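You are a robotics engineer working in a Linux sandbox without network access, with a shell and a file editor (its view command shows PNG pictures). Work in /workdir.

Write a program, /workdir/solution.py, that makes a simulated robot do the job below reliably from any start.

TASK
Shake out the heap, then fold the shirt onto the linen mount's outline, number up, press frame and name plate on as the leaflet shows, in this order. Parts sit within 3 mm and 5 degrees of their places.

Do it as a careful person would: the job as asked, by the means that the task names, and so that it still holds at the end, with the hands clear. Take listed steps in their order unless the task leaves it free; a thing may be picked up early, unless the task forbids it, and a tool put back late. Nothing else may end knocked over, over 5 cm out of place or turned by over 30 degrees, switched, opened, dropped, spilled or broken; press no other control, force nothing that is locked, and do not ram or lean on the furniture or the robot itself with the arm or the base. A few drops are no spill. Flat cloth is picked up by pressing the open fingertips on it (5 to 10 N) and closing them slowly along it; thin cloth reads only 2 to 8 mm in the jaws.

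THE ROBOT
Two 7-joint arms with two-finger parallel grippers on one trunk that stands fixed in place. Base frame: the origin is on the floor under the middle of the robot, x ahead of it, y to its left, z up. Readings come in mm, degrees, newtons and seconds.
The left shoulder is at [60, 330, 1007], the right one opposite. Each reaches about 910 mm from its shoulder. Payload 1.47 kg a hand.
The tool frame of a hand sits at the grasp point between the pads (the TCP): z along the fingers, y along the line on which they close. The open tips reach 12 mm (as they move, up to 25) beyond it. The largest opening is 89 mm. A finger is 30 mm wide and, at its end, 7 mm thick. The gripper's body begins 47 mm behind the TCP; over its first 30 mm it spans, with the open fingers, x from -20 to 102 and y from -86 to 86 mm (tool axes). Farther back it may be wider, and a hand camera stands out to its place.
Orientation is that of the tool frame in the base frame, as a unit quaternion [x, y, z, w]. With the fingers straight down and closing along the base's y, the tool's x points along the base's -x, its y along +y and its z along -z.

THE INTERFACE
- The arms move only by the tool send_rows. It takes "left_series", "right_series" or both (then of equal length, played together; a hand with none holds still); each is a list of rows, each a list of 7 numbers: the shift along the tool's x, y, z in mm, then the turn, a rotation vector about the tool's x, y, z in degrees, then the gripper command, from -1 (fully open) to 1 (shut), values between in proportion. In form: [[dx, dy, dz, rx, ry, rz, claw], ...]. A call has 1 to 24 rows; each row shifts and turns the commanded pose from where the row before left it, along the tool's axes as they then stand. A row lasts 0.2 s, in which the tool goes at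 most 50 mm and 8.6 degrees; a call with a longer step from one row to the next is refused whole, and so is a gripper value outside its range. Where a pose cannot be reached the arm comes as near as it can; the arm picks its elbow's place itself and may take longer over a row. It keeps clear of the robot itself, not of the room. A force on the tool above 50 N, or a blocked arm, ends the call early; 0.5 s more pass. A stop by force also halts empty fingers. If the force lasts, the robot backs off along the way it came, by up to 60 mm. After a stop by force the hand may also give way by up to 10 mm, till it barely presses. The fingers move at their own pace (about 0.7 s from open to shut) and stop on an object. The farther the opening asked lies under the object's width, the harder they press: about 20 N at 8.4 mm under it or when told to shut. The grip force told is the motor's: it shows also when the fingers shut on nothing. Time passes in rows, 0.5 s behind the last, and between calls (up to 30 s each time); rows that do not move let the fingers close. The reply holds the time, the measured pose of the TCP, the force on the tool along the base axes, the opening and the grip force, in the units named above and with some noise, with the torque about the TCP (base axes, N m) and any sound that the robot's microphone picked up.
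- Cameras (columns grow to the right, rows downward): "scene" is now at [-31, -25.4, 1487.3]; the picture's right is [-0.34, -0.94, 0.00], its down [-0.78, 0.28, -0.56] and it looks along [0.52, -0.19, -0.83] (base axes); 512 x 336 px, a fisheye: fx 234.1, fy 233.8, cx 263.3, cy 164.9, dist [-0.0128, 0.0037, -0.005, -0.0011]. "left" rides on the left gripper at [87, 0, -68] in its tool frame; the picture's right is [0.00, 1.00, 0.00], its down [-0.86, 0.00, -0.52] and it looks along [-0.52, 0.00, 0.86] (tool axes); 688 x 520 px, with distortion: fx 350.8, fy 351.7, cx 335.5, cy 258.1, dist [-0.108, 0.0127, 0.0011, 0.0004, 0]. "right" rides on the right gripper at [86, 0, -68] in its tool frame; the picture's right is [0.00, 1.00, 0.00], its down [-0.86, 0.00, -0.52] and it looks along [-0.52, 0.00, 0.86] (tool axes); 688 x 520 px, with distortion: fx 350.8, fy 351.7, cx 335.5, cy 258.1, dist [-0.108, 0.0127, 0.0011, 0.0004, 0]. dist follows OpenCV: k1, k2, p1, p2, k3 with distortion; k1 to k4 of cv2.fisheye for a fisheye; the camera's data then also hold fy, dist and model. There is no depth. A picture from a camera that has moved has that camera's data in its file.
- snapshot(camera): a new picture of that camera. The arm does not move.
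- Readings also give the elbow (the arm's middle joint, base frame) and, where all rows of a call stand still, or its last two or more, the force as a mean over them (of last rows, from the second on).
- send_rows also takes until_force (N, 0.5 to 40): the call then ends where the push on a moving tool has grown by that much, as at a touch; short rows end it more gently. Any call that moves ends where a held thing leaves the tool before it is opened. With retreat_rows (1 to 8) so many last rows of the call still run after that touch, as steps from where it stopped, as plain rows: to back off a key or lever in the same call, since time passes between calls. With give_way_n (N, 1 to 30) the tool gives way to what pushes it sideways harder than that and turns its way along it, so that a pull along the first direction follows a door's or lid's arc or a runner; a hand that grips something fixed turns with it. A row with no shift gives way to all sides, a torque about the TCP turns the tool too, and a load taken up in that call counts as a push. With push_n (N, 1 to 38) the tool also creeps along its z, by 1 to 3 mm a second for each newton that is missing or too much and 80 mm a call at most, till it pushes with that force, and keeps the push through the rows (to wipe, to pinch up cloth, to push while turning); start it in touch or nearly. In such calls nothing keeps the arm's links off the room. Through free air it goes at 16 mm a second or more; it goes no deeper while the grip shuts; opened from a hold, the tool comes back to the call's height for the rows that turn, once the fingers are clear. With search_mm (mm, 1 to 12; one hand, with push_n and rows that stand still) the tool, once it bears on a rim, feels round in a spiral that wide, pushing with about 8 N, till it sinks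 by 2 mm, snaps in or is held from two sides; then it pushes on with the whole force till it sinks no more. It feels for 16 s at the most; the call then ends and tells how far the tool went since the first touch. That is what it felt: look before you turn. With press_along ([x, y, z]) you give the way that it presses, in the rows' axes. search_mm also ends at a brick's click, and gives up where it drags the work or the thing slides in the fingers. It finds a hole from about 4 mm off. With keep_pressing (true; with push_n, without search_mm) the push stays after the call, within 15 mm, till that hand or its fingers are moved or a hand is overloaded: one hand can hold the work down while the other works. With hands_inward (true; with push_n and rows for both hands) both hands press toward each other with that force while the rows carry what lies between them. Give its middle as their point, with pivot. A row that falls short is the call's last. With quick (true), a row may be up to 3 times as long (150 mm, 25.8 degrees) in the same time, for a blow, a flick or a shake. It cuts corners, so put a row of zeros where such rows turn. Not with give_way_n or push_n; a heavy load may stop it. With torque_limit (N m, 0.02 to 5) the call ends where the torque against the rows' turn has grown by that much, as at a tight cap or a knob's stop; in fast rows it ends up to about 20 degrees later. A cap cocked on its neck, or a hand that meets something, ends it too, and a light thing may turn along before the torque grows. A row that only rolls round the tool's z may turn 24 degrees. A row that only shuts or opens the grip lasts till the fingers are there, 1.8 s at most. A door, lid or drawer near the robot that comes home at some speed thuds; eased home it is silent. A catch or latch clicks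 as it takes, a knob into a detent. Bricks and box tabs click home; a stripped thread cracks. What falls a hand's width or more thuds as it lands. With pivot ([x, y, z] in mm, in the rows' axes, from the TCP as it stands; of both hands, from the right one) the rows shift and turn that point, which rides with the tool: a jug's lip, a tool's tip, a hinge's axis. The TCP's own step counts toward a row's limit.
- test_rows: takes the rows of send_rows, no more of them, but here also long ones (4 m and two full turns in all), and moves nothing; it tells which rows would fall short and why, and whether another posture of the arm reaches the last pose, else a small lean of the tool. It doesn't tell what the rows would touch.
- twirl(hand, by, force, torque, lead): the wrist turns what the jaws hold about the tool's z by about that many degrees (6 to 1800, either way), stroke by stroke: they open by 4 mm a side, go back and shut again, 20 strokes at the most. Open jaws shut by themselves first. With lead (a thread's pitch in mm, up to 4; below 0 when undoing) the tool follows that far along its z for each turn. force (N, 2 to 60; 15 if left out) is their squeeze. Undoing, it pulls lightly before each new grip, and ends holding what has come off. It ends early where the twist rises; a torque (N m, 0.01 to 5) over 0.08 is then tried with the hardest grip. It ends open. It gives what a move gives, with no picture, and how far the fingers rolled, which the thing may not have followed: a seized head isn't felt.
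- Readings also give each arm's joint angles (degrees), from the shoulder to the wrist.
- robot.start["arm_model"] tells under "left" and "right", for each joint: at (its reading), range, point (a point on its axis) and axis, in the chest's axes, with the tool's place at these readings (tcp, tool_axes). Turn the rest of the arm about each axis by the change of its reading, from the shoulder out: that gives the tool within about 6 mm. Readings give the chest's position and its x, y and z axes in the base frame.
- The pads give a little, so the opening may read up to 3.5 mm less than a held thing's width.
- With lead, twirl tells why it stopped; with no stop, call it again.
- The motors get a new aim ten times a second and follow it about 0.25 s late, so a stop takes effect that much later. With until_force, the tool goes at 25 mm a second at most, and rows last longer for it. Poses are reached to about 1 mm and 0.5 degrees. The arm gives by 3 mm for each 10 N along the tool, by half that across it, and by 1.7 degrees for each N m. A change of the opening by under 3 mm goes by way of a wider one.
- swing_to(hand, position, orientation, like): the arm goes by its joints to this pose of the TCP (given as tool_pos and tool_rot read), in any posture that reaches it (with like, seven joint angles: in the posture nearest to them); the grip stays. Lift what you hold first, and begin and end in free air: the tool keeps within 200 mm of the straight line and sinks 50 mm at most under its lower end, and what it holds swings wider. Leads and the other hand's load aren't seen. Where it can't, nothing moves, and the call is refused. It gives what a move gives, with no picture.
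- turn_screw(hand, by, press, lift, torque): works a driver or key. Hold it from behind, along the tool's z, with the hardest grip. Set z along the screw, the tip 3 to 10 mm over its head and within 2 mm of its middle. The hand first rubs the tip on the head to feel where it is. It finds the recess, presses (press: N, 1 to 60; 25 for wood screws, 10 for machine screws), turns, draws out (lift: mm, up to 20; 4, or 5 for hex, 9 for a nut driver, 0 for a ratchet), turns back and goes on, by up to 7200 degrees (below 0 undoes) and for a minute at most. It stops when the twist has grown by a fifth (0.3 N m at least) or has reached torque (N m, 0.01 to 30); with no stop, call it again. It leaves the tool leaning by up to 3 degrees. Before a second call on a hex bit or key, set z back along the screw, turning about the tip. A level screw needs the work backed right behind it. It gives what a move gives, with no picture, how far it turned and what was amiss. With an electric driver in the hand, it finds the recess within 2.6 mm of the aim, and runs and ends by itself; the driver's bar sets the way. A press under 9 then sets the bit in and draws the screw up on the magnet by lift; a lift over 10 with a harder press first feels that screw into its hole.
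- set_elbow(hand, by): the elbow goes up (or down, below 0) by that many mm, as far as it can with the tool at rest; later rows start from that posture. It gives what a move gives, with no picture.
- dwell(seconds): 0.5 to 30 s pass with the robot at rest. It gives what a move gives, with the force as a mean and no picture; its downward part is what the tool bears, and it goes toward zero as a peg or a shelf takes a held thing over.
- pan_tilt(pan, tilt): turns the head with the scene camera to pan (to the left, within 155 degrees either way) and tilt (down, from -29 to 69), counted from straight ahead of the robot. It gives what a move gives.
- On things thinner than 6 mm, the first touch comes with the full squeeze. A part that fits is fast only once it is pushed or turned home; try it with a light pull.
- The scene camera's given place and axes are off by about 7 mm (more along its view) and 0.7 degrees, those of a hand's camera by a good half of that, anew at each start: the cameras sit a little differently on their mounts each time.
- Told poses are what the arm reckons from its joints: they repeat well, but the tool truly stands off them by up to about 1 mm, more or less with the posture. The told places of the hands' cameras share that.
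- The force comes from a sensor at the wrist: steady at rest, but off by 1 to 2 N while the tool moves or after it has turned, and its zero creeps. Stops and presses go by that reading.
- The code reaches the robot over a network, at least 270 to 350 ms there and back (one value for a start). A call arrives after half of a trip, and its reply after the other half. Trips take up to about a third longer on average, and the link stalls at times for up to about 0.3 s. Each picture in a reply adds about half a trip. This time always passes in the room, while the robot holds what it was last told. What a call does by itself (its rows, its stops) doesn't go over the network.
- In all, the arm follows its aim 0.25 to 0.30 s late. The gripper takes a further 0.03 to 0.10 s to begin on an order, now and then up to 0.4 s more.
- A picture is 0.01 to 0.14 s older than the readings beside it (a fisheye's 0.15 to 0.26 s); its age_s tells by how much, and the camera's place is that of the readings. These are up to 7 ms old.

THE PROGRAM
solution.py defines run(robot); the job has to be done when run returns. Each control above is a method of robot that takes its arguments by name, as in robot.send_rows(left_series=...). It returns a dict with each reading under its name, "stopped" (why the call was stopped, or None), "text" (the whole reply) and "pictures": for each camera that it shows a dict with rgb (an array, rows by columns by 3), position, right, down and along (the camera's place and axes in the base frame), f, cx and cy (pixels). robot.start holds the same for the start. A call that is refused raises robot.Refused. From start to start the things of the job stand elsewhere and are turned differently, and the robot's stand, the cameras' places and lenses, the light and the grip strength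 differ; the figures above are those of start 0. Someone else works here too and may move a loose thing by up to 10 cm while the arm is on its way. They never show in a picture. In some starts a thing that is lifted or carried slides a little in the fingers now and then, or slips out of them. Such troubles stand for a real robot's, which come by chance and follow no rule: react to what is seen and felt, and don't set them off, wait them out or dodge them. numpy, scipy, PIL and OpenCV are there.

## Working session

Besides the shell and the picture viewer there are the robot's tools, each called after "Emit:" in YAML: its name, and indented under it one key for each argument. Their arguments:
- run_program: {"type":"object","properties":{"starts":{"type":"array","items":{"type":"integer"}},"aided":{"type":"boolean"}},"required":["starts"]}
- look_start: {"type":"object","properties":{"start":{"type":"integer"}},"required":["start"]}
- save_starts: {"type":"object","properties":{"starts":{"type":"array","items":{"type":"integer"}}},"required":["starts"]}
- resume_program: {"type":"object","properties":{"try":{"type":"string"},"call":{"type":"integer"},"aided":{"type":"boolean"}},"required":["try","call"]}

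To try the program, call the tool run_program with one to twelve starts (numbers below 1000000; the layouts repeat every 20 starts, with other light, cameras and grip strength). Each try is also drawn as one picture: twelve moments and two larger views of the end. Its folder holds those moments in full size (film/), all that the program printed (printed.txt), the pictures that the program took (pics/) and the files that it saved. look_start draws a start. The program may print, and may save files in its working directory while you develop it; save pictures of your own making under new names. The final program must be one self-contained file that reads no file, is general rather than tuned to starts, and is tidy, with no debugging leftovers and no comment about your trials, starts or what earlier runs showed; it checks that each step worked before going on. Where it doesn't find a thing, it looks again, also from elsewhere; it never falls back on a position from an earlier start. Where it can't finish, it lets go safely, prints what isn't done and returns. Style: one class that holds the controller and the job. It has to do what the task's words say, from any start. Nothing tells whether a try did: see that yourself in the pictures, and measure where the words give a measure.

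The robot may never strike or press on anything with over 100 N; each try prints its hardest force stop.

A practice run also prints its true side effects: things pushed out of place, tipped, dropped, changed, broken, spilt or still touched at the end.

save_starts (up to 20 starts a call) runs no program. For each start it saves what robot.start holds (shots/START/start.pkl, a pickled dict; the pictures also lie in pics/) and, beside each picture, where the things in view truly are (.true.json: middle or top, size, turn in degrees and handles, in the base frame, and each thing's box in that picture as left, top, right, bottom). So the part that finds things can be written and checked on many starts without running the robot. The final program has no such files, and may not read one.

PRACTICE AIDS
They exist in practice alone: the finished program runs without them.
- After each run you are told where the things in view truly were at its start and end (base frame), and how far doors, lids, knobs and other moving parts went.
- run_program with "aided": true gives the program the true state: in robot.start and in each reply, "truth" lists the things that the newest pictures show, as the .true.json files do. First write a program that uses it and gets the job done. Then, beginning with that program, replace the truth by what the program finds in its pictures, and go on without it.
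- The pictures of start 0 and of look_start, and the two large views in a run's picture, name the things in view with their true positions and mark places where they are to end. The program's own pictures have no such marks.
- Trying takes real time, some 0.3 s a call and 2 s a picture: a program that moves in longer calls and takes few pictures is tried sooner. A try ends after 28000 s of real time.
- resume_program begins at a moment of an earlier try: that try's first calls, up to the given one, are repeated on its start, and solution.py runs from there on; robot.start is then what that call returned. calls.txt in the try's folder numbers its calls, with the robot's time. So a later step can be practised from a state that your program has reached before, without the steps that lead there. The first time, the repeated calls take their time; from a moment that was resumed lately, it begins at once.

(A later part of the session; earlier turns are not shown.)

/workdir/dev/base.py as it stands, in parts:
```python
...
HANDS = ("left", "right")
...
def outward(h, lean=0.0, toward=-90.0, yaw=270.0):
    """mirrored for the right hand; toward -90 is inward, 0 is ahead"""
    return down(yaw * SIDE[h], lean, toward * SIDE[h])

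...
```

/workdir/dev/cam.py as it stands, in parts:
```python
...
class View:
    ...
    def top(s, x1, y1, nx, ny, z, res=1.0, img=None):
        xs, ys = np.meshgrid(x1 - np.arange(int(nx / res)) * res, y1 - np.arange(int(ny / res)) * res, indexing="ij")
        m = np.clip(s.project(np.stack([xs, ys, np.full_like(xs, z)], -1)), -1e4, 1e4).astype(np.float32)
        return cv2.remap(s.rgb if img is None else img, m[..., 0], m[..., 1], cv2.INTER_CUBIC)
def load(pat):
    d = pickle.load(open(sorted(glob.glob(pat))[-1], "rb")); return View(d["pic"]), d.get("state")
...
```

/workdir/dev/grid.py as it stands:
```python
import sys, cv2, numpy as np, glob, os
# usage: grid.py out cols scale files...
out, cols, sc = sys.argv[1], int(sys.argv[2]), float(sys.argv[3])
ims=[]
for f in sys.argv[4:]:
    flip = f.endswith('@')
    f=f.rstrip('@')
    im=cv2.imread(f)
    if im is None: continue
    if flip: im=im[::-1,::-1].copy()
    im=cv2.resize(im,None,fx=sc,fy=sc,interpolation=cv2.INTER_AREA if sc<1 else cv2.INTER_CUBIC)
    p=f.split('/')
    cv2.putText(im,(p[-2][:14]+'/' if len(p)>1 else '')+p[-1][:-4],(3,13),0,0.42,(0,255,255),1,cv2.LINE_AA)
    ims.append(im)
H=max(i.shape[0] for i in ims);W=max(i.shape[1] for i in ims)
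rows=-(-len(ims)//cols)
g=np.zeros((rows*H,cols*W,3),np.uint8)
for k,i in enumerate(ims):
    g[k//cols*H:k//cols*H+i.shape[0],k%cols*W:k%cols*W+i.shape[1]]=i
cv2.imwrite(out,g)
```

View /tmp/a.png

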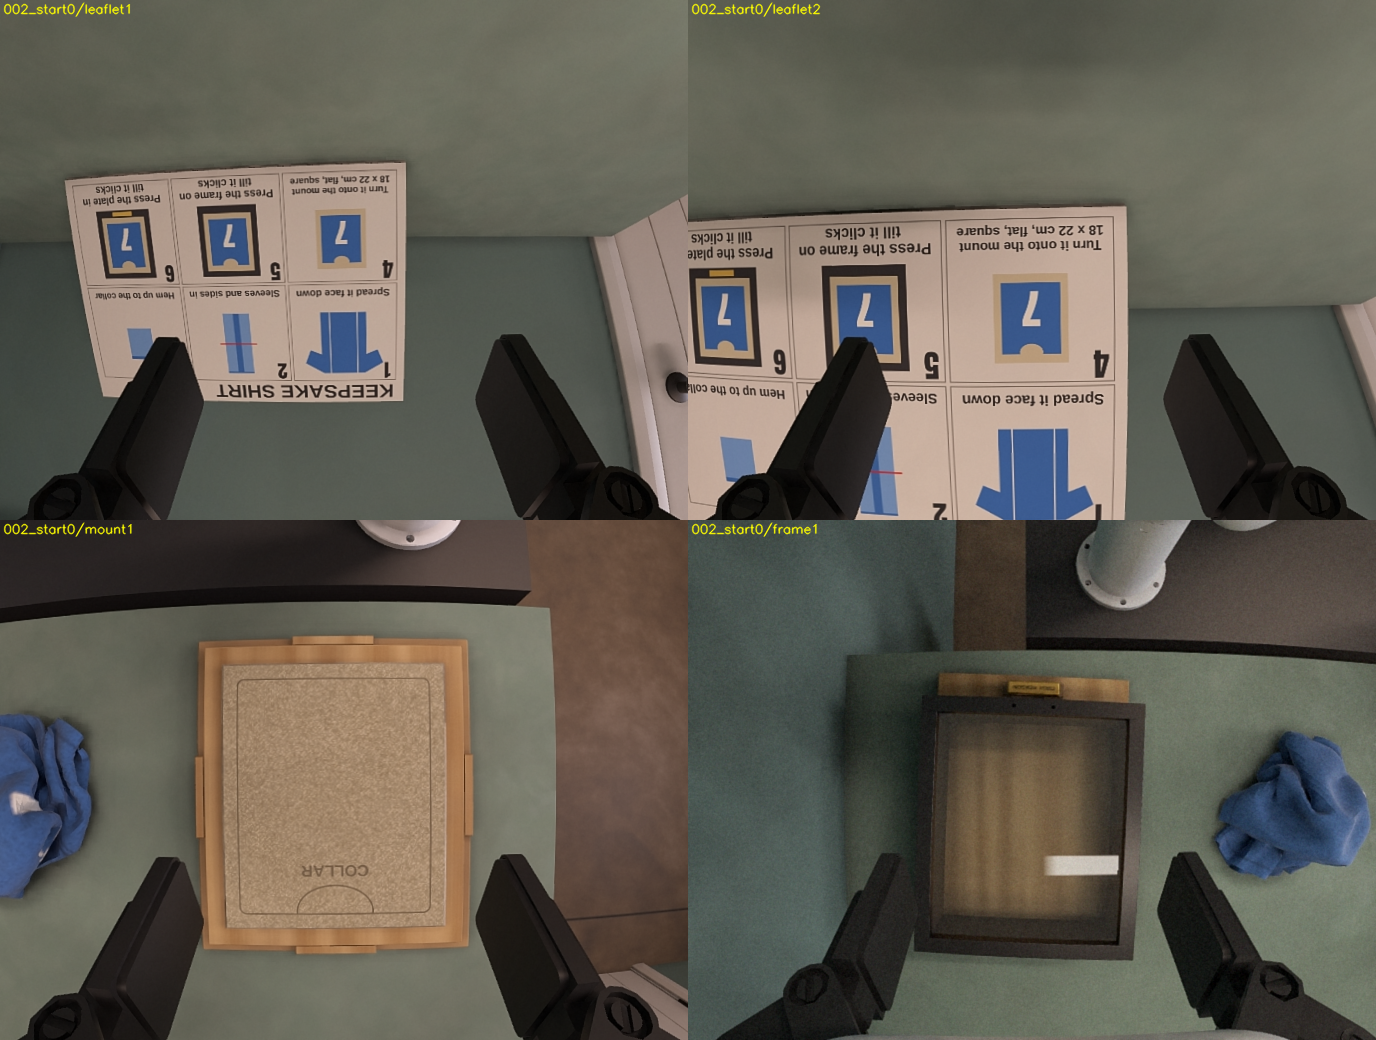

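View /tmp/b.png

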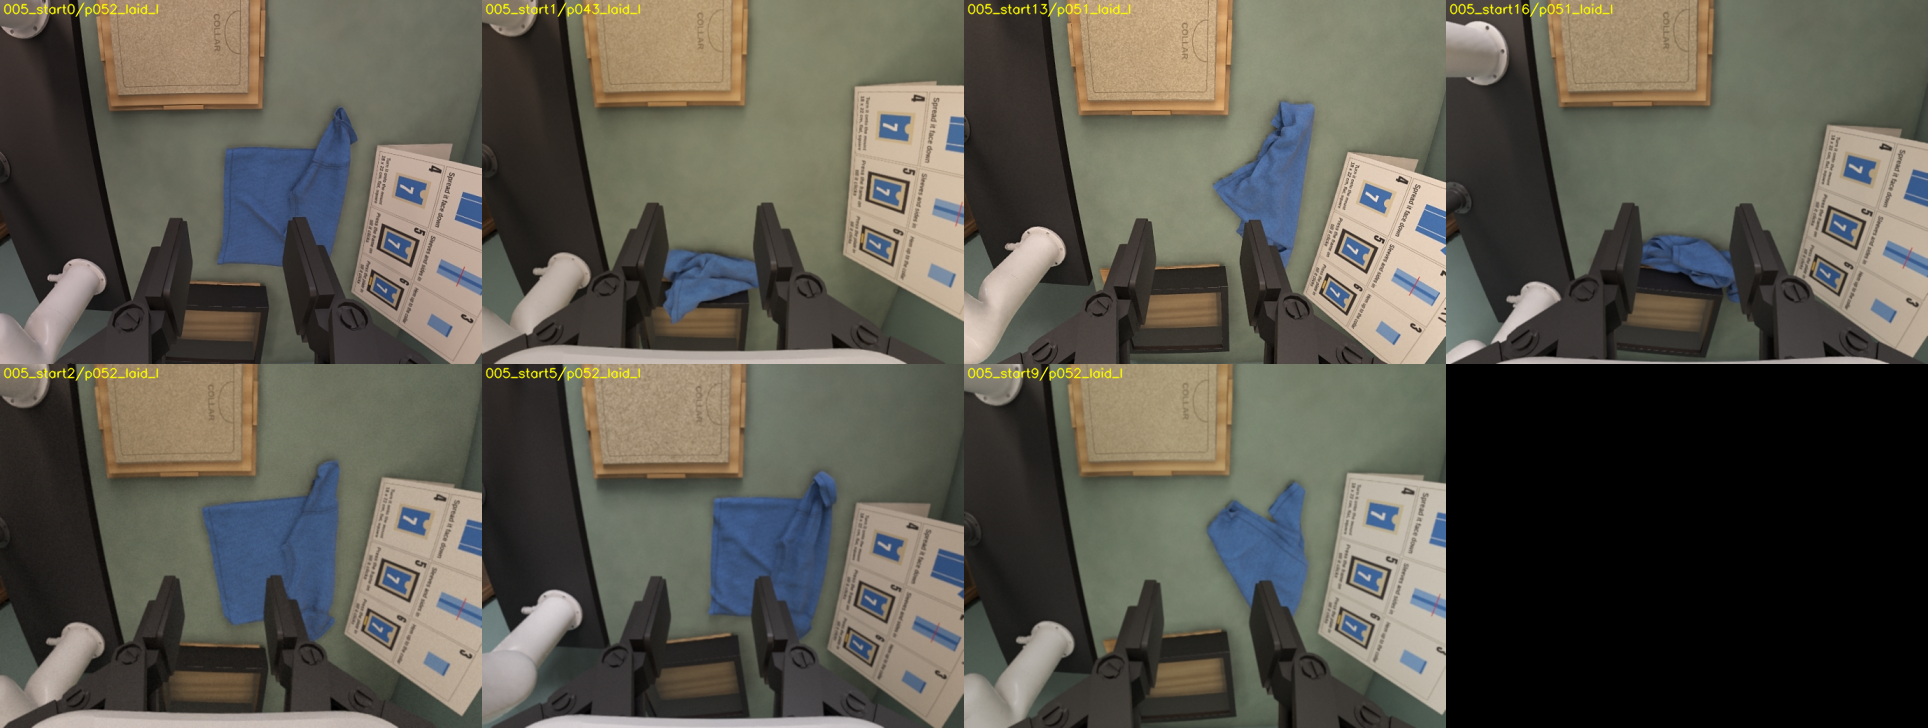

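```bash
cd /workdir; cat > /tmp/crop.py <<'E'
import sys,cv2,glob,numpy as np
rows=[]
for s in (0,1,2,5,6,9,13,16):
    fs=[f for f in sorted(glob.glob(f'runs/005_start{s}/p*_s.png')) if any(k in f for k in ('diag','dtail','sleeves'))]
    ims=[]
    for f in fs[:6]:
        im=cv2.imread(f)[20:290,110:420].copy()
        cv2.putText(im,f'{s} '+f.split('/')[-1][:-6],(3,13),0,0.42,(0,255,255),1,cv2.LINE_AA); ims.append(im)
    while len(ims)<6: ims.append(np.zeros_like(ims[0]))
    rows.append(np.hstack(ims))
cv2.imwrite('/tmp/a.png',np.vstack(rows[:4])); cv2.imwrite('/tmp/b.png',np.vstack(rows[4:]))
E
python3 /tmp/crop.py
```

```text
(no output)
```

View /tmp/a.png

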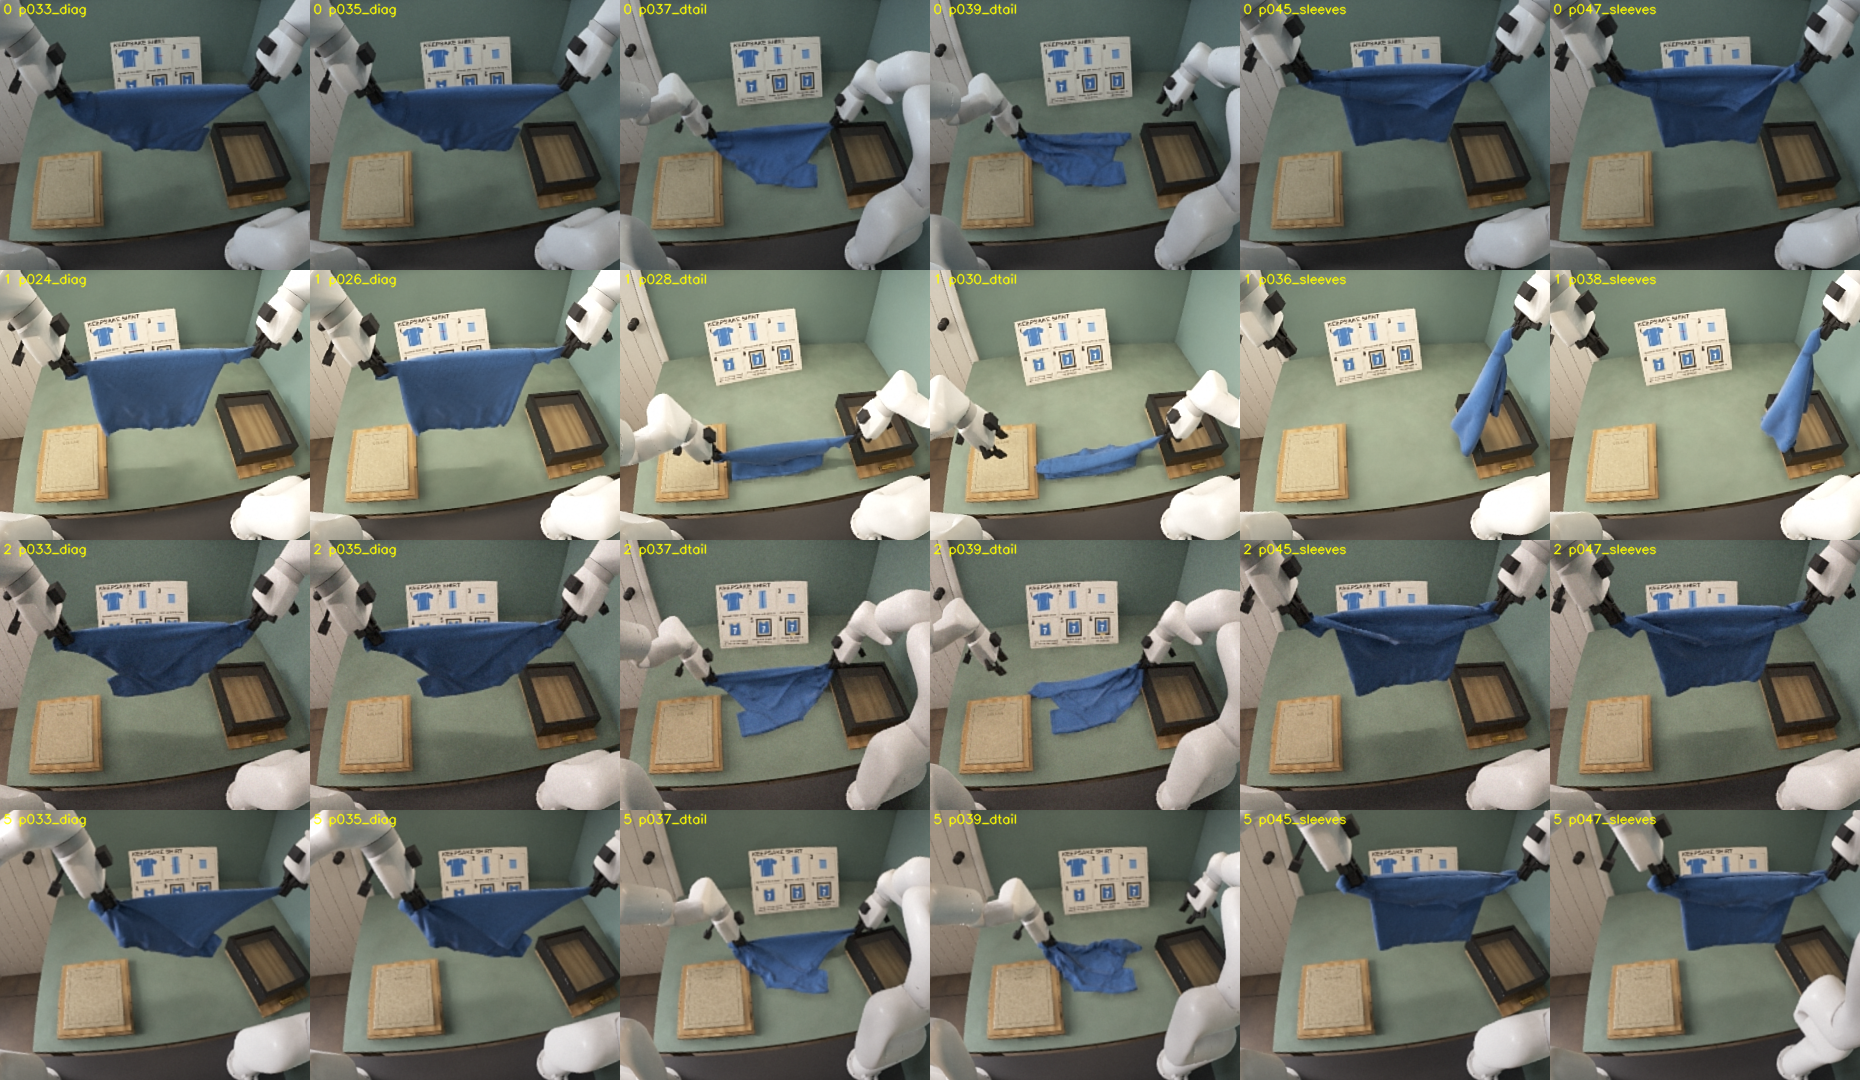

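View /tmp/b.png

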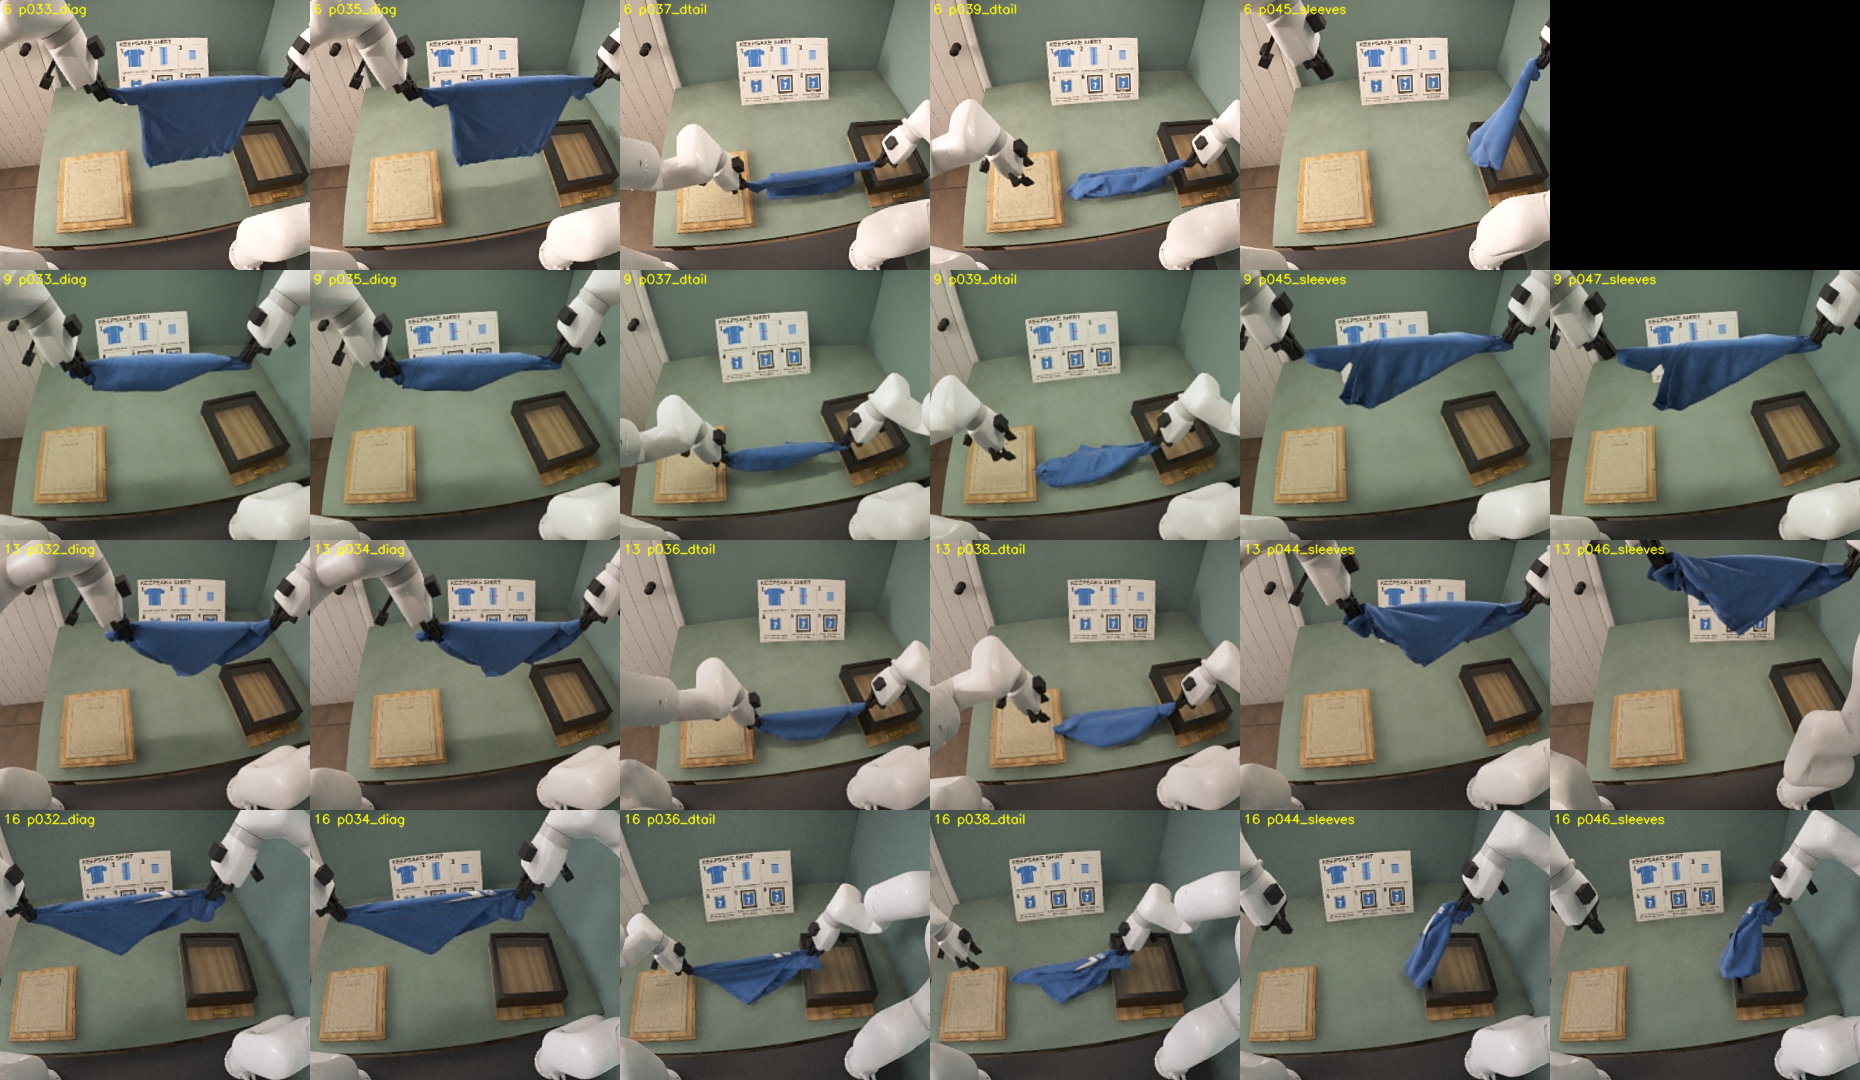

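```bash
cd /workdir; ls shots/0; cat shots/0/*scene*.true.json 2>/dev/null | head -c 2500; ls pics | head; cat dev/e5.py; python3 - <<'E'
import json,glob
for s in range(20):
    f=glob.glob(f'shots/{s}/*scene*.true.json')+glob.glob(f'shots/{s}/pics/*scene*.true.json')
    t=json.load(open(f[0]))
    t=t if isinstance(t,list) else t.get('things',t)
    print(s,[(x['name'][:9],[round(v) for v in x['centre'][:2]],x.get('yaw')) for x in t if 'pad' not in x['name']])
E
```

```text
pics
start.pkl
def run(robot):
    b = Base(robot)
    PARK = {h: ([400, 330 * SIDE[h], 1150], outward(h)) for h in HANDS}
    for h in HANDS: b.swing(h, *PARK[h], like=[10, -20, 0, 110, 0, 90, 95])
    b.call("pan_tilt", pan=-8, tilt=52)
    b.snap("scene", "start")
    F = b.truth("glazed box frame"); M = b.truth("linen mount")
    fc = np.array(F["centre"]); fy = F["yaw"] + 90; mc = np.array(M["centre"])
    Rf = rot("z", fy)
    def fp(x, y, z): return fc * [1, 1, 0] + Rf @ [x, y, 0] + Z * z
    def look(h, target, dist, yaw, tilt, name):
        # the camera looks at the target; tilt 0 keeps the fingers down
        R = rot("z", yaw * SIDE[h]) @ rot("y", tilt) @ DOWN
        along = R @ [-0.42, 0, 0.907]
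        p = np.array(target) - along * dist - R @ [87, 0, -68]
        b.go({h: (p, R, 89)} | FAST, tag="look"); b.snap(h, name)
    for yaw, tilt, d in ((270, 20, 380), (200, 10, 380), (130, 20, 380), (60, 0, 330)):
        look("left", mc, d, yaw, tilt, "mount")
    b.go({"left": ([400, 250, 1150], down(170))} | FAST, {"left": PARK["left"]} | FAST)
    for yaw, tilt, d in ((270, 25, 400), (200, 10, 380), (130, 20, 380), (60, 0, 330)):
        look("right", fc + Z * 30, d, yaw, tilt, "frame")
    look("right", fp(0, 117, 823), 170, 100, 0, "rim")
    look("right", fp(-137, 0, 823), 170, 170, 10, "rim")
    look("right", fp(-174, 0, 760), 230, 100, 10, "plate")
    # feel the glass and the rim
    R = rot("z", fy) @ down(-180)
    b.go({"right": (fp(-30, 0, 930), R, 0)} | FAST, {"right": (fp(-30, 0, 852),)})
    b.go({"right": (fp(-30, 0, 815),), "step": 3}, until_force=3, tag="glass")
    b.go({"right": (fp(-30, 0, 870),)}, {"right": (fp(0, 117, 870),)}, {"right": (fp(0, 117, 856),)})
    b.go({"right": (fp(0, 117, 830),), "step": 3}, until_force=3, tag="rim")
    b.go({"right": (fp(0, 117, 880), None, 45)}, {"right": (fp(0, 117, 852),)})
    b.go({"right": (fp(0, 117, 815),), "step": 3}, until_force=3, tag="astride")
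    b.go({"right": (b.aim["right"][0] + Z * 1.5,)}, {"right": (None, None, 0), "rows": 4}, dict(rows=3), tag="grip")
    b.say(b.last["right_ft_torque"])
    b.snap("right", "grip")
    z = b.aim["right"][0]
    for dz in (6, 20, 50):
        b.go({"right": (z + Z * dz,), "step": 8}, dict(rows=3), tag="lift"); b.say(b.last["right_ft_torque"])
    b.snap("scene", "lift"); b.snap("right", "lift")
    b.say(b.truth("glazed box frame"))
    b.go({"right": (z,), "step": 8}, {"right": (None, None, 45), "rows": 3}, {"right": (z + Z * 80,)}, tag="down")
    b.snap("right", "down")
    b.say(b.last["truth"])
0 [('blue team', [399, -93], None), ('glazed bo', [412, -461], -92.0), ('name plat', [238, -453], -92.0), ('linen mou', [380, 249], -90.0), ('box frame', [381, -460], -92.0)]
1 [('blue team', [399, -93], None), ('glazed bo', [415, -471], -90.0), ('name plat', [241, -470], -90.0), ('linen mou', [380, 249], -90.0)]
2 [('blue team', [382, -118], None), ('glazed bo', [424, -459], -92.0), ('name plat', [250, -451], -92.0), ('linen mou', [380, 249], -90.0)]
3 [('blue team', [399, -93], None), ('glazed bo', [411, -470], -85.0), ('name plat', [237, -486], -85.0), ('linen mou', [380, 249], -90.0), ('box frame', [380, -473], -85.0)]
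4 [('blue team', [398, -93], None), ('glazed bo', [416, -487], -93.0), ('name plat', [242, -478], -93.0), ('linen mou', [380, 249], -90.0)]
5 [('blue team', [399, -193], None), ('glazed bo', [414, -541], -80.0), ('name plat', [243, -570], -80.0), ('linen mou', [380, 149], -90.0)]
6 [('blue team', [381, -219], None), ('glazed bo', [406, -532], -92.0), ('name plat', [232, -525], -92.0), ('linen mou', [380, 149], -90.0)]
7 [('blue team', [398, -193], None), ('glazed bo', [416, -560], -92.0), ('name plat', [242, -554], -92.0), ('linen mou', [380, 149], -90.0), ('box frame', [385, -559], -92.0)]
8 [('blue team', [382, -118], None), ('glazed bo', [411, -479], -93.0), ('name plat', [237, -471], -93.0), ('linen mou', [380, 249], -90.0)]
9 [('blue team', [382, -118], None), ('glazed bo', [420, -423], -82.0), ('name plat', [248, -446], -82.0), ('linen mou', [380, 249], -90.0)]
10 [('blue team', [381, -119], None), ('glazed bo', [419, -470], -88.0), ('name plat', [245, -476], -88.0), ('linen mou', [380, 249], -90.0), ('shirt lea', [883, -44], -96.0)]
11 [('blue team', [382, -118], None), ('glazed bo', [407, -440], -97.0), ('name plat', [234, -419], -97.0), ('linen mou', [380, 249], -90.0)]
12 [('blue team', [399, -93], None), ('glazed bo', [410, -483], -88.0), ('name plat', [236, -491], -88.0), ('linen mou', [380, 249], -90.0), ('box frame', [379, -485], -88.0)]
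13 [('blue team', [399, -193], None), ('glazed bo', [414, -506], -85.0), ('name plat', [240, -520], -85.0), ('box frame', [383, -508], -85.0), ('linen mou', [380, 149], -90.0)]
14 [('blue team', [398, -193], None), ('glazed bo', [410, -510], -96.0), ('name plat', [237, -493], -96.0), ('linen mou', [380, 149], -90.0)]
15 [('blue team', [398, -93], None), ('glazed bo', [406, -470], -88.0), ('name plat', [232, -477], -88.0), ('linen mou', [380, 249], -90.0)]
16 [('blue team', [381, -18], None), ('glazed bo', [421, -324], -97.0), ('name plat', [248, -303], -97.0), ('box frame', [390, -321], -97.0), ('linen mou', [380, 349], -90.0), ('shirt lea', [889, -31], -91.0)]
17 [('blue team', [398, -93], None), ('glazed bo', [406, -473], -88.0), ('name plat', [232, -478], -88.0), ('linen mou', [380, 249], -90.0)]
18 [('blue team', [398, -93], None), ('glazed bo', [409, -459], -87.0), ('name plat', [235, -468], -87.0), ('linen mou', [380, 249], -90.0)]
19 [('blue team', [382, -218], None), ('glazed bo', [407, -532], -96.0), ('name plat', [234, -513], -96.0), ('linen mou', [380, 149], -90.0)]
```

```bash
cd /workdir; cut -c1-230 runs/006_start1/log.txt | tail -42; python3 dev/grid.py /tmp/a.png 3 0.9 runs/006_start1/p0{06,08,15,17,23,25,27,35,40}*.png
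```

```text
   pic p019_frame_r ([[329, -101, 742], [383, -95, 741], [435, -195, 741], [339, -18, 741], [484, -119, 744]], 0.2, {'top_z': 838.0})
#20 look t=31.1 real=46 stop=None
     r [390, -426, 1049] e[0.5, 0.1, 0.4] F[0.1, 0.2, 0.4] g88.8/0 q[52, -46, -47, 126, -32, 89, -104]
   pic p021_frame_r ([[329, -101, 742], [383, -95, 741], [435, -195, 741], [339, -18, 741], [484, -119, 744]], 0.2, {'top_z': 838.0})
#22 look t=33.0 real=49 stop=None
     r [412, -370, 909] e[-0.1, -0.9, 0.2] F[-0.4, 0.4, 1.0] g88.8/0 q[51, -30, -54, 144, -28, 59, -63]
   pic p023_rim_r ([[329, -101, 742], [383, -95, 741], [435, -195, 741], [339, -18, 741], [484, -119, 744]], 0.2, {'top_z': 838.0})
#24 look t=36.1 real=54 stop=None
     r [249, -476, 905] e[0.8, 0.1, -0.3] F[-1.0, 0.3, 1.2] g88.8/0 q[-3, -68, -41, 168, -35, 67, -23]
   pic p025_rim_r ([[329, -101, 742], [383, -95, 741], [435, -195, 741], [339, -18, 741], [484, -119, 744]], 0.2, {'top_z': 838.0})
#26 look t=39.3 real=59 stop=None
     r [239, -486, 900] e[0.5, -0.2, 0.1] F[-0.5, 0.5, 1.2] g88.8/0 q[16, -71, -56, 158, -42, 83, -84]
   pic p027_plate_r ([[329, -101, 742], [383, -95, 741], [435, -195, 741], [339, -18, 741], [484, -119, 744]], 0.2, {'top_z': 838.0})
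#29 glass t=44.7 real=66 stop=stopped in row 8 (right hand): the force on the tool changed by as much as was asked; the commanded pose now lies on the row's line, as far along as the tool got
     r [384, -471, 836] e[-0.7, 0.4, 20.5] F[-0.8, 0.0, 0.9] g0.0/19 q[31, -16, -56, 150, -21, 40, -8]
     stopped in row 8 (right hand): the force on the tool changed by as much as was asked; the commanded pose now lies on the row's line, as far along as the tool got
#31 rim t=48.8 real=72 stop=stopped in row 5 (right hand): the force on the tool changed by as much as was asked; the commanded pose now lies on the row's line, as far along as the tool got
     r [416, -354, 847] e[1.5, -0.2, 17.1] F[0.0, -0.1, 0.4] g0.0/18 q[37, -13, -41, 149, -14, 41, 6]
     stopped in row 5 (right hand): the force on the tool changed by as much as was asked; the commanded pose now lies on the row's line, as far along as the tool got
#33 astride t=52.6 real=77 stop=stopped in row 8 (right hand): the force on the tool changed by as much as was asked; the commanded pose now lies on the row's line, as far along as the tool got
     r [414, -354, 835] e[-0.7, -0.2, 19.6] F[-0.2, 0.1, 0.6] g44.9/0 q[36, -11, -41, 150, -12, 39, 5]
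     stopped in row 8 (right hand): the force on the tool changed by as much as was asked; the commanded pose now lies on the row's line, as far along as the tool got
#34 grip t=55.5 real=83 stop=None
     r [415, -355, 836] e[0.4, -0.5, 0.4] F[0.3, -1.6, 2.4] g17.9/25 q[36, -12, -41, 150, -12, 39, 6]
[-0.15, -0.17, -0.29]
   pic p035_grip_r ([[329, -101, 742], [383, -95, 741], [435, -195, 741], [339, -18, 741], [484, -119, 744]], 0.2, {'top_z': 838.0})
#36 lift t=57.9 real=89 stop=None
     r [414, -354, 841] e[0.0, -0.2, -1.4] F[-0.5, 0.0, -4.0] g17.9/26 q[36, -12, -41, 150, -12, 40, 6]
[0.25, 0.01, -0.12]
#37 lift t=59.9 real=93 stop=None
     r [415, -354, 857] e[0.4, -0.1, 0.7] F[0.4, 0.3, -3.3] g18.4/25 q[35, -15, -40, 149, -14, 44, 6]
[0.21, 0.23, -0.02]
#38 lift t=62.3 real=98 stop=None
     r [414, -354, 887] e[0.2, 0.1, 0.7] F[-0.2, 0.4, -3.5] g19.6/25 q[34, -19, -37, 147, -15, 50, 8]
[0.23, 0.1, -0.12]
   pic p039_lift_s ([[329, -101, 742], [383, -95, 741], [435, -195, 741], [339, -18, 741], [484, -119, 744]], 0.2, {'top_z': 838.0})
   pic p040_lift_r ([[329, -101, 742], [383, -95, 741], [435, -195, 741], [339, -18, 741], [484, -119, 744]], 0.2, {'top_z': 838.0})
{'name': 'glazed box frame', 'centre': [415.0, -462.0, 812.0], 'size': [252.0, 292.0, 72.0], 'yaw': -90.0, 'tilt': 12, 'foot_top_z': [751.0, 873.0]}
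#41 down t=67.2 real=108 stop=None
     r [414, -354, 916] e[-0.5, -0.2, 0.3] F[0.1, 0.0, 0.2] g44.9/0 q[34, -23, -36, 144, -16, 56, 9]
   pic p042_down_r ([[329, -101, 742], [383, -95, 741], [435, -195, 741], [339, -18, 741], [484, -119, 744]], 0.2, {'top_z': 838.0})
[{'name': 'blue team shirt', 'centre': [399.0, -93.0, 770.0], 'corners': [[291.0, -92.0, 751.0], [439.0, -207.0, 748.0], [495.0, -137.0, 742.0], [385.0, -5.0, 749.0]], 'top_z': 838.0, 'own_corners': [[329.0, -101.0, 742.0], [383.0
```

View /tmp/a.png

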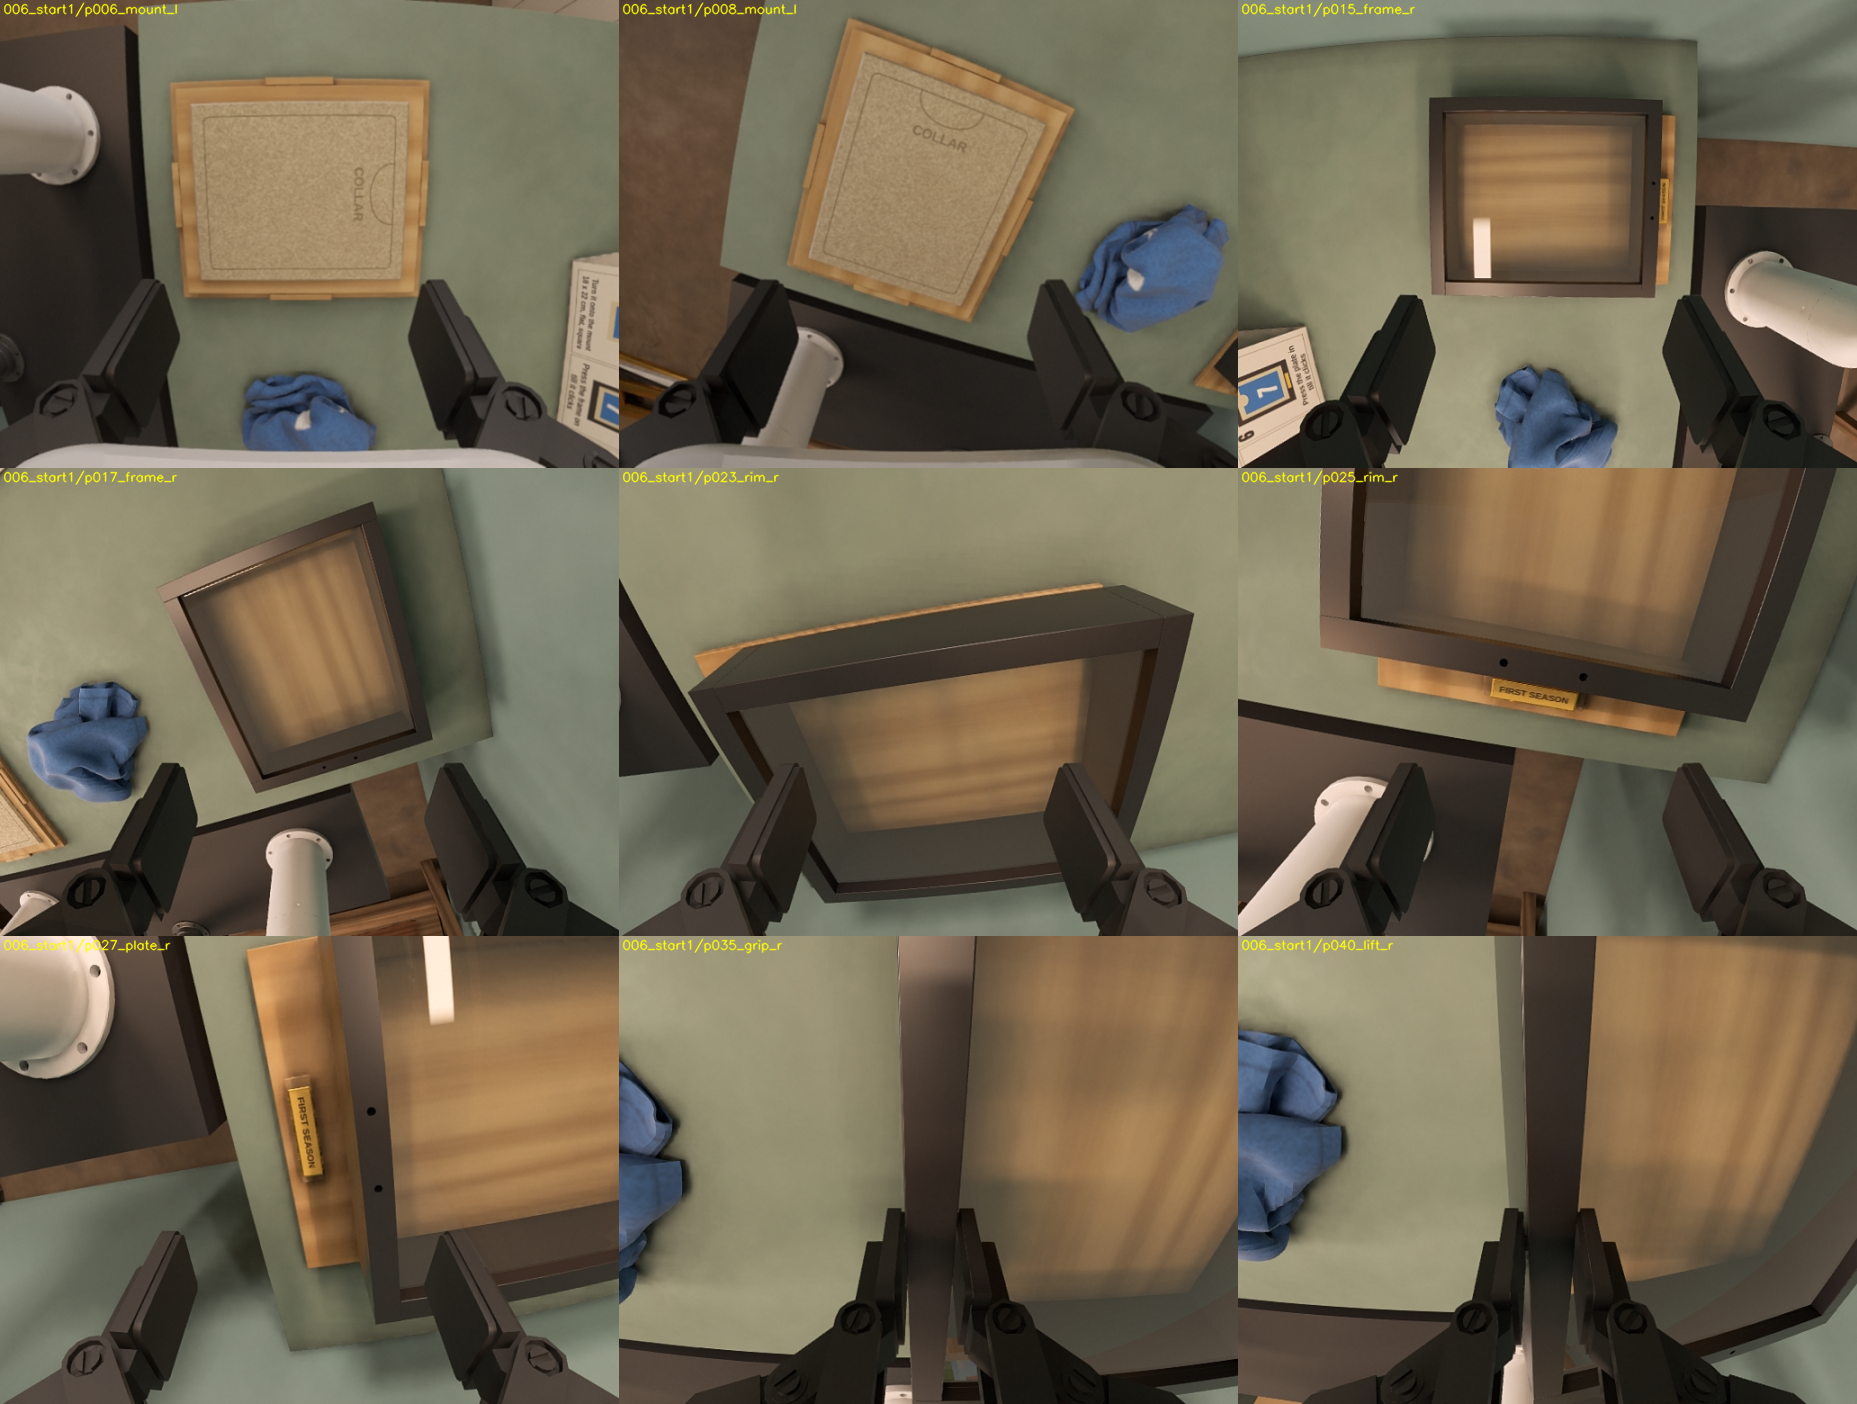

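```bash
cd /workdir; cat > /tmp/t.py <<'E'
import sys; sys.path.insert(0,'dev')
from cam import *
ims=[]
for s in (1,7,16):
    v,st=load(f'runs/006_start{s}/p015*.pkl')
    im=v.top(750,-100,700,850,740,1.5).copy()
    for y in range(-100,-950,-50):
        c=int((-100-y)/1.5); cv2.line(im,(c,0),(c,15),(255,0,0)); cv2.putText(im,str(-y),(c-10,28),0,0.3,(255,255,0))
    ims.append(im)
cv2.imwrite('/tmp/a.png',np.hstack(ims)[:,:,::-1])
E
python3 /tmp/t.py
cat > /tmp/k.py <<'E'
import sys; sys.path.insert(0,'dev')
from base import *; from kin import Kin
st=pickle.load(open('shots/0/start.pkl','rb'))
K={h:Kin(st,h) for h in HANDS}
print(K['left'].rng.tolist())
q0=np.array([10,-20,0,110,0,90,95.])
def t(h,p,R,name):
    q,e,a=K[h].ik(np.array(p,float),R,q0,150)
    _,_,P,_=K[h].fk(q,True)
    print(name,h,p,'err %.1f %.1f'%(e,a),np.round(q).astype(int).tolist(),'elbow',np.round(P[3]).astype(int),'wrist',np.round(P[5]).astype(int))
for lean in (25,30,35,45):
    for y in (-440,-470,-500):
        t('left',[278,y,838],outward('left',lean,-90),f'lean{lean}')
for lean in (25,35,45):
    for y in (230,440):
        t('left',[243,y,838],outward('left',lean,-90),f'mount lean{lean}')
for y in (-677,232): 
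    for lean in (0,15):
        t('right',[535 if y<0 else 500,y,838],outward('right',lean,0,180),f'side lean{lean}')
for y in (-650,259): 
    for lean in (0,15):
        t('right',[552 if y<0 else 517,y,838],outward('right',lean,-90,90),f'far lean{lean}')
E
python3 /tmp/k.py
```

```text
[[-175.0, 175.0], [-116.0, 118.0], [-175.0, 175.0], [-3.0, 181.0], [-175.0, 175.0], [-95.0, 178.0], [-175.0, 175.0]]
lean25 left [278, -440, 838] err 0.0 0.0 [62, 65, 24, 49, -18, 45, 168] elbow [ 177   68 1086] wrist [ 262 -268 1030]
lean25 left [278, -470, 838] err 12.1 0.6 [72, 84, 8, 12, 0, 60, 162] elbow [143  45 986] wrist [ 250 -287 1029]
lean25 left [278, -500, 838] err 37.3 2.2 [73, 86, 7, 9, 0, 59, 162] elbow [139  45 975] wrist [ 242 -288 1024]
lean30 left [278, -440, 838] err 0.1 0.0 [60, 61, 22, 60, -14, 33, 166] elbow [ 182   77 1106] wrist [ 260 -253 1015]
lean30 left [278, -470, 838] err 0.1 0.0 [66, 73, 22, 37, -14, 44, 165] elbow [ 164   54 1046] wrist [ 258 -283 1015]
lean30 left [278, -500, 838] err 23.7 0.9 [73, 85, 9, 13, 0, 53, 161] elbow [141  45 981] wrist [ 245 -289 1013]
lean35 left [278, -440, 838] err 0.0 0.0 [60, 58, 20, 67, -8, 24, 163] elbow [ 182   83 1119] wrist [ 255 -239  999]
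lean35 left [278, -470, 838] err 0.0 0.0 [63, 67, 20, 51, -10, 31, 163] elbow [ 173   64 1076] wrist [ 256 -269  998]
lean35 left [278, -500, 838] err 10.4 0.4 [72, 85, 12, 15, 0, 46, 160] elbow [142  45 982] wrist [ 248 -289  998]
lean45 left [278, -440, 838] err 0.0 0.0 [60, 56, 20, 77, 9, 7, 146] elbow [ 181   87 1128] wrist [ 236 -221  968]
lean45 left [278, -470, 838] err 0.3 0.0 [63, 63, 19, 64, 4, 12, 151] elbow [ 175   71 1097] wrist [ 241 -248  965]
lean45 left [278, -500, 838] err 0.0 0.0 [66, 72, 18, 46, 1, 21, 155] elbow [ 164   54 1048] wrist [ 246 -277  964]
mount lean25 left [243, 230, 838] err 25.0 2.6 [6, -54, 0, 180, 31, 53, 77] elbow [-147  353 1220] wrist [ 175  318 1084]
mount lean25 left [243, 440, 838] err 0.1 0.0 [-5, -33, -45, 164, -5, 59, 51] elbow [ -72  355 1272] wrist [ 184  501 1082]
mount lean35 left [243, 230, 838] err 23.3 2.4 [3, -50, -10, 180, 34, 54, 64] elbow [-129  349 1236] wrist [ 181  347 1072]
mount lean35 left [243, 440, 838] err 0.3 0.0 [1, -25, -55, 158, 3, 64, 41] elbow [ -37  374 1285] wrist [ 193  535 1073]
mount lean45 left [243, 230, 838] err 9.8 1.0 [7, -43, -28, 180, 32, 54, 55] elbow [-100  373 1254] wrist [ 184  376 1048]
mount lean45 left [243, 440, 838] err 0.1 0.0 [10, -13, -67, 152, 14, 71, 29] elbow [  21  386 1297] wrist [ 206  567 1060]
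side lean0 right [535, -677, 838] err 0.0 0.0 [-13, 34, -28, 97, 19, 54, -48] elbow [ 251 -399 1225] wrist [ 484 -621 1085]
side lean15 right [535, -677, 838] err 0.0 0.0 [-11, 28, -30, 109, 37, 39, -64] elbow [ 229 -390 1245] wrist [ 439 -609 1068]
side lean0 right [500, 232, 838] err 0.4 0.0 [45, 65, 19, 39, -18, 78, 57] elbow [ 250 -115 1086] wrist [ 459  168 1085]
side lean15 right [500, 232, 838] err 0.1 0.0 [43, 53, 21, 65, -34, 60, 71] elbow [ 240 -137 1144] wrist [ 412  160 1070]
far lean0 right [552, -650, 838] err 0.0 0.0 [-11, 33, -26, 97, 17, 54, -134] elbow [ 251 -391 1227] wrist [ 497 -597 1085]
far lean15 right [552, -650, 838] err 0.3 0.0 [-11, 43, -37, 84, 37, 75, -147] elbow [ 281 -405 1192] wrist [ 510 -652 1093]
far lean0 right [517, 259, 838] err 22.4 1.4 [52, 67, 0, 35, 0, 77, -38] elbow [ 238 -101 1075] wrist [ 453  176 1080]
far lean15 right [517, 259, 838] err 0.1 0.0 [39, 59, 21, 55, -10, 57, -37] elbow [ 263 -141 1115] wrist [ 471  136 1061]
```

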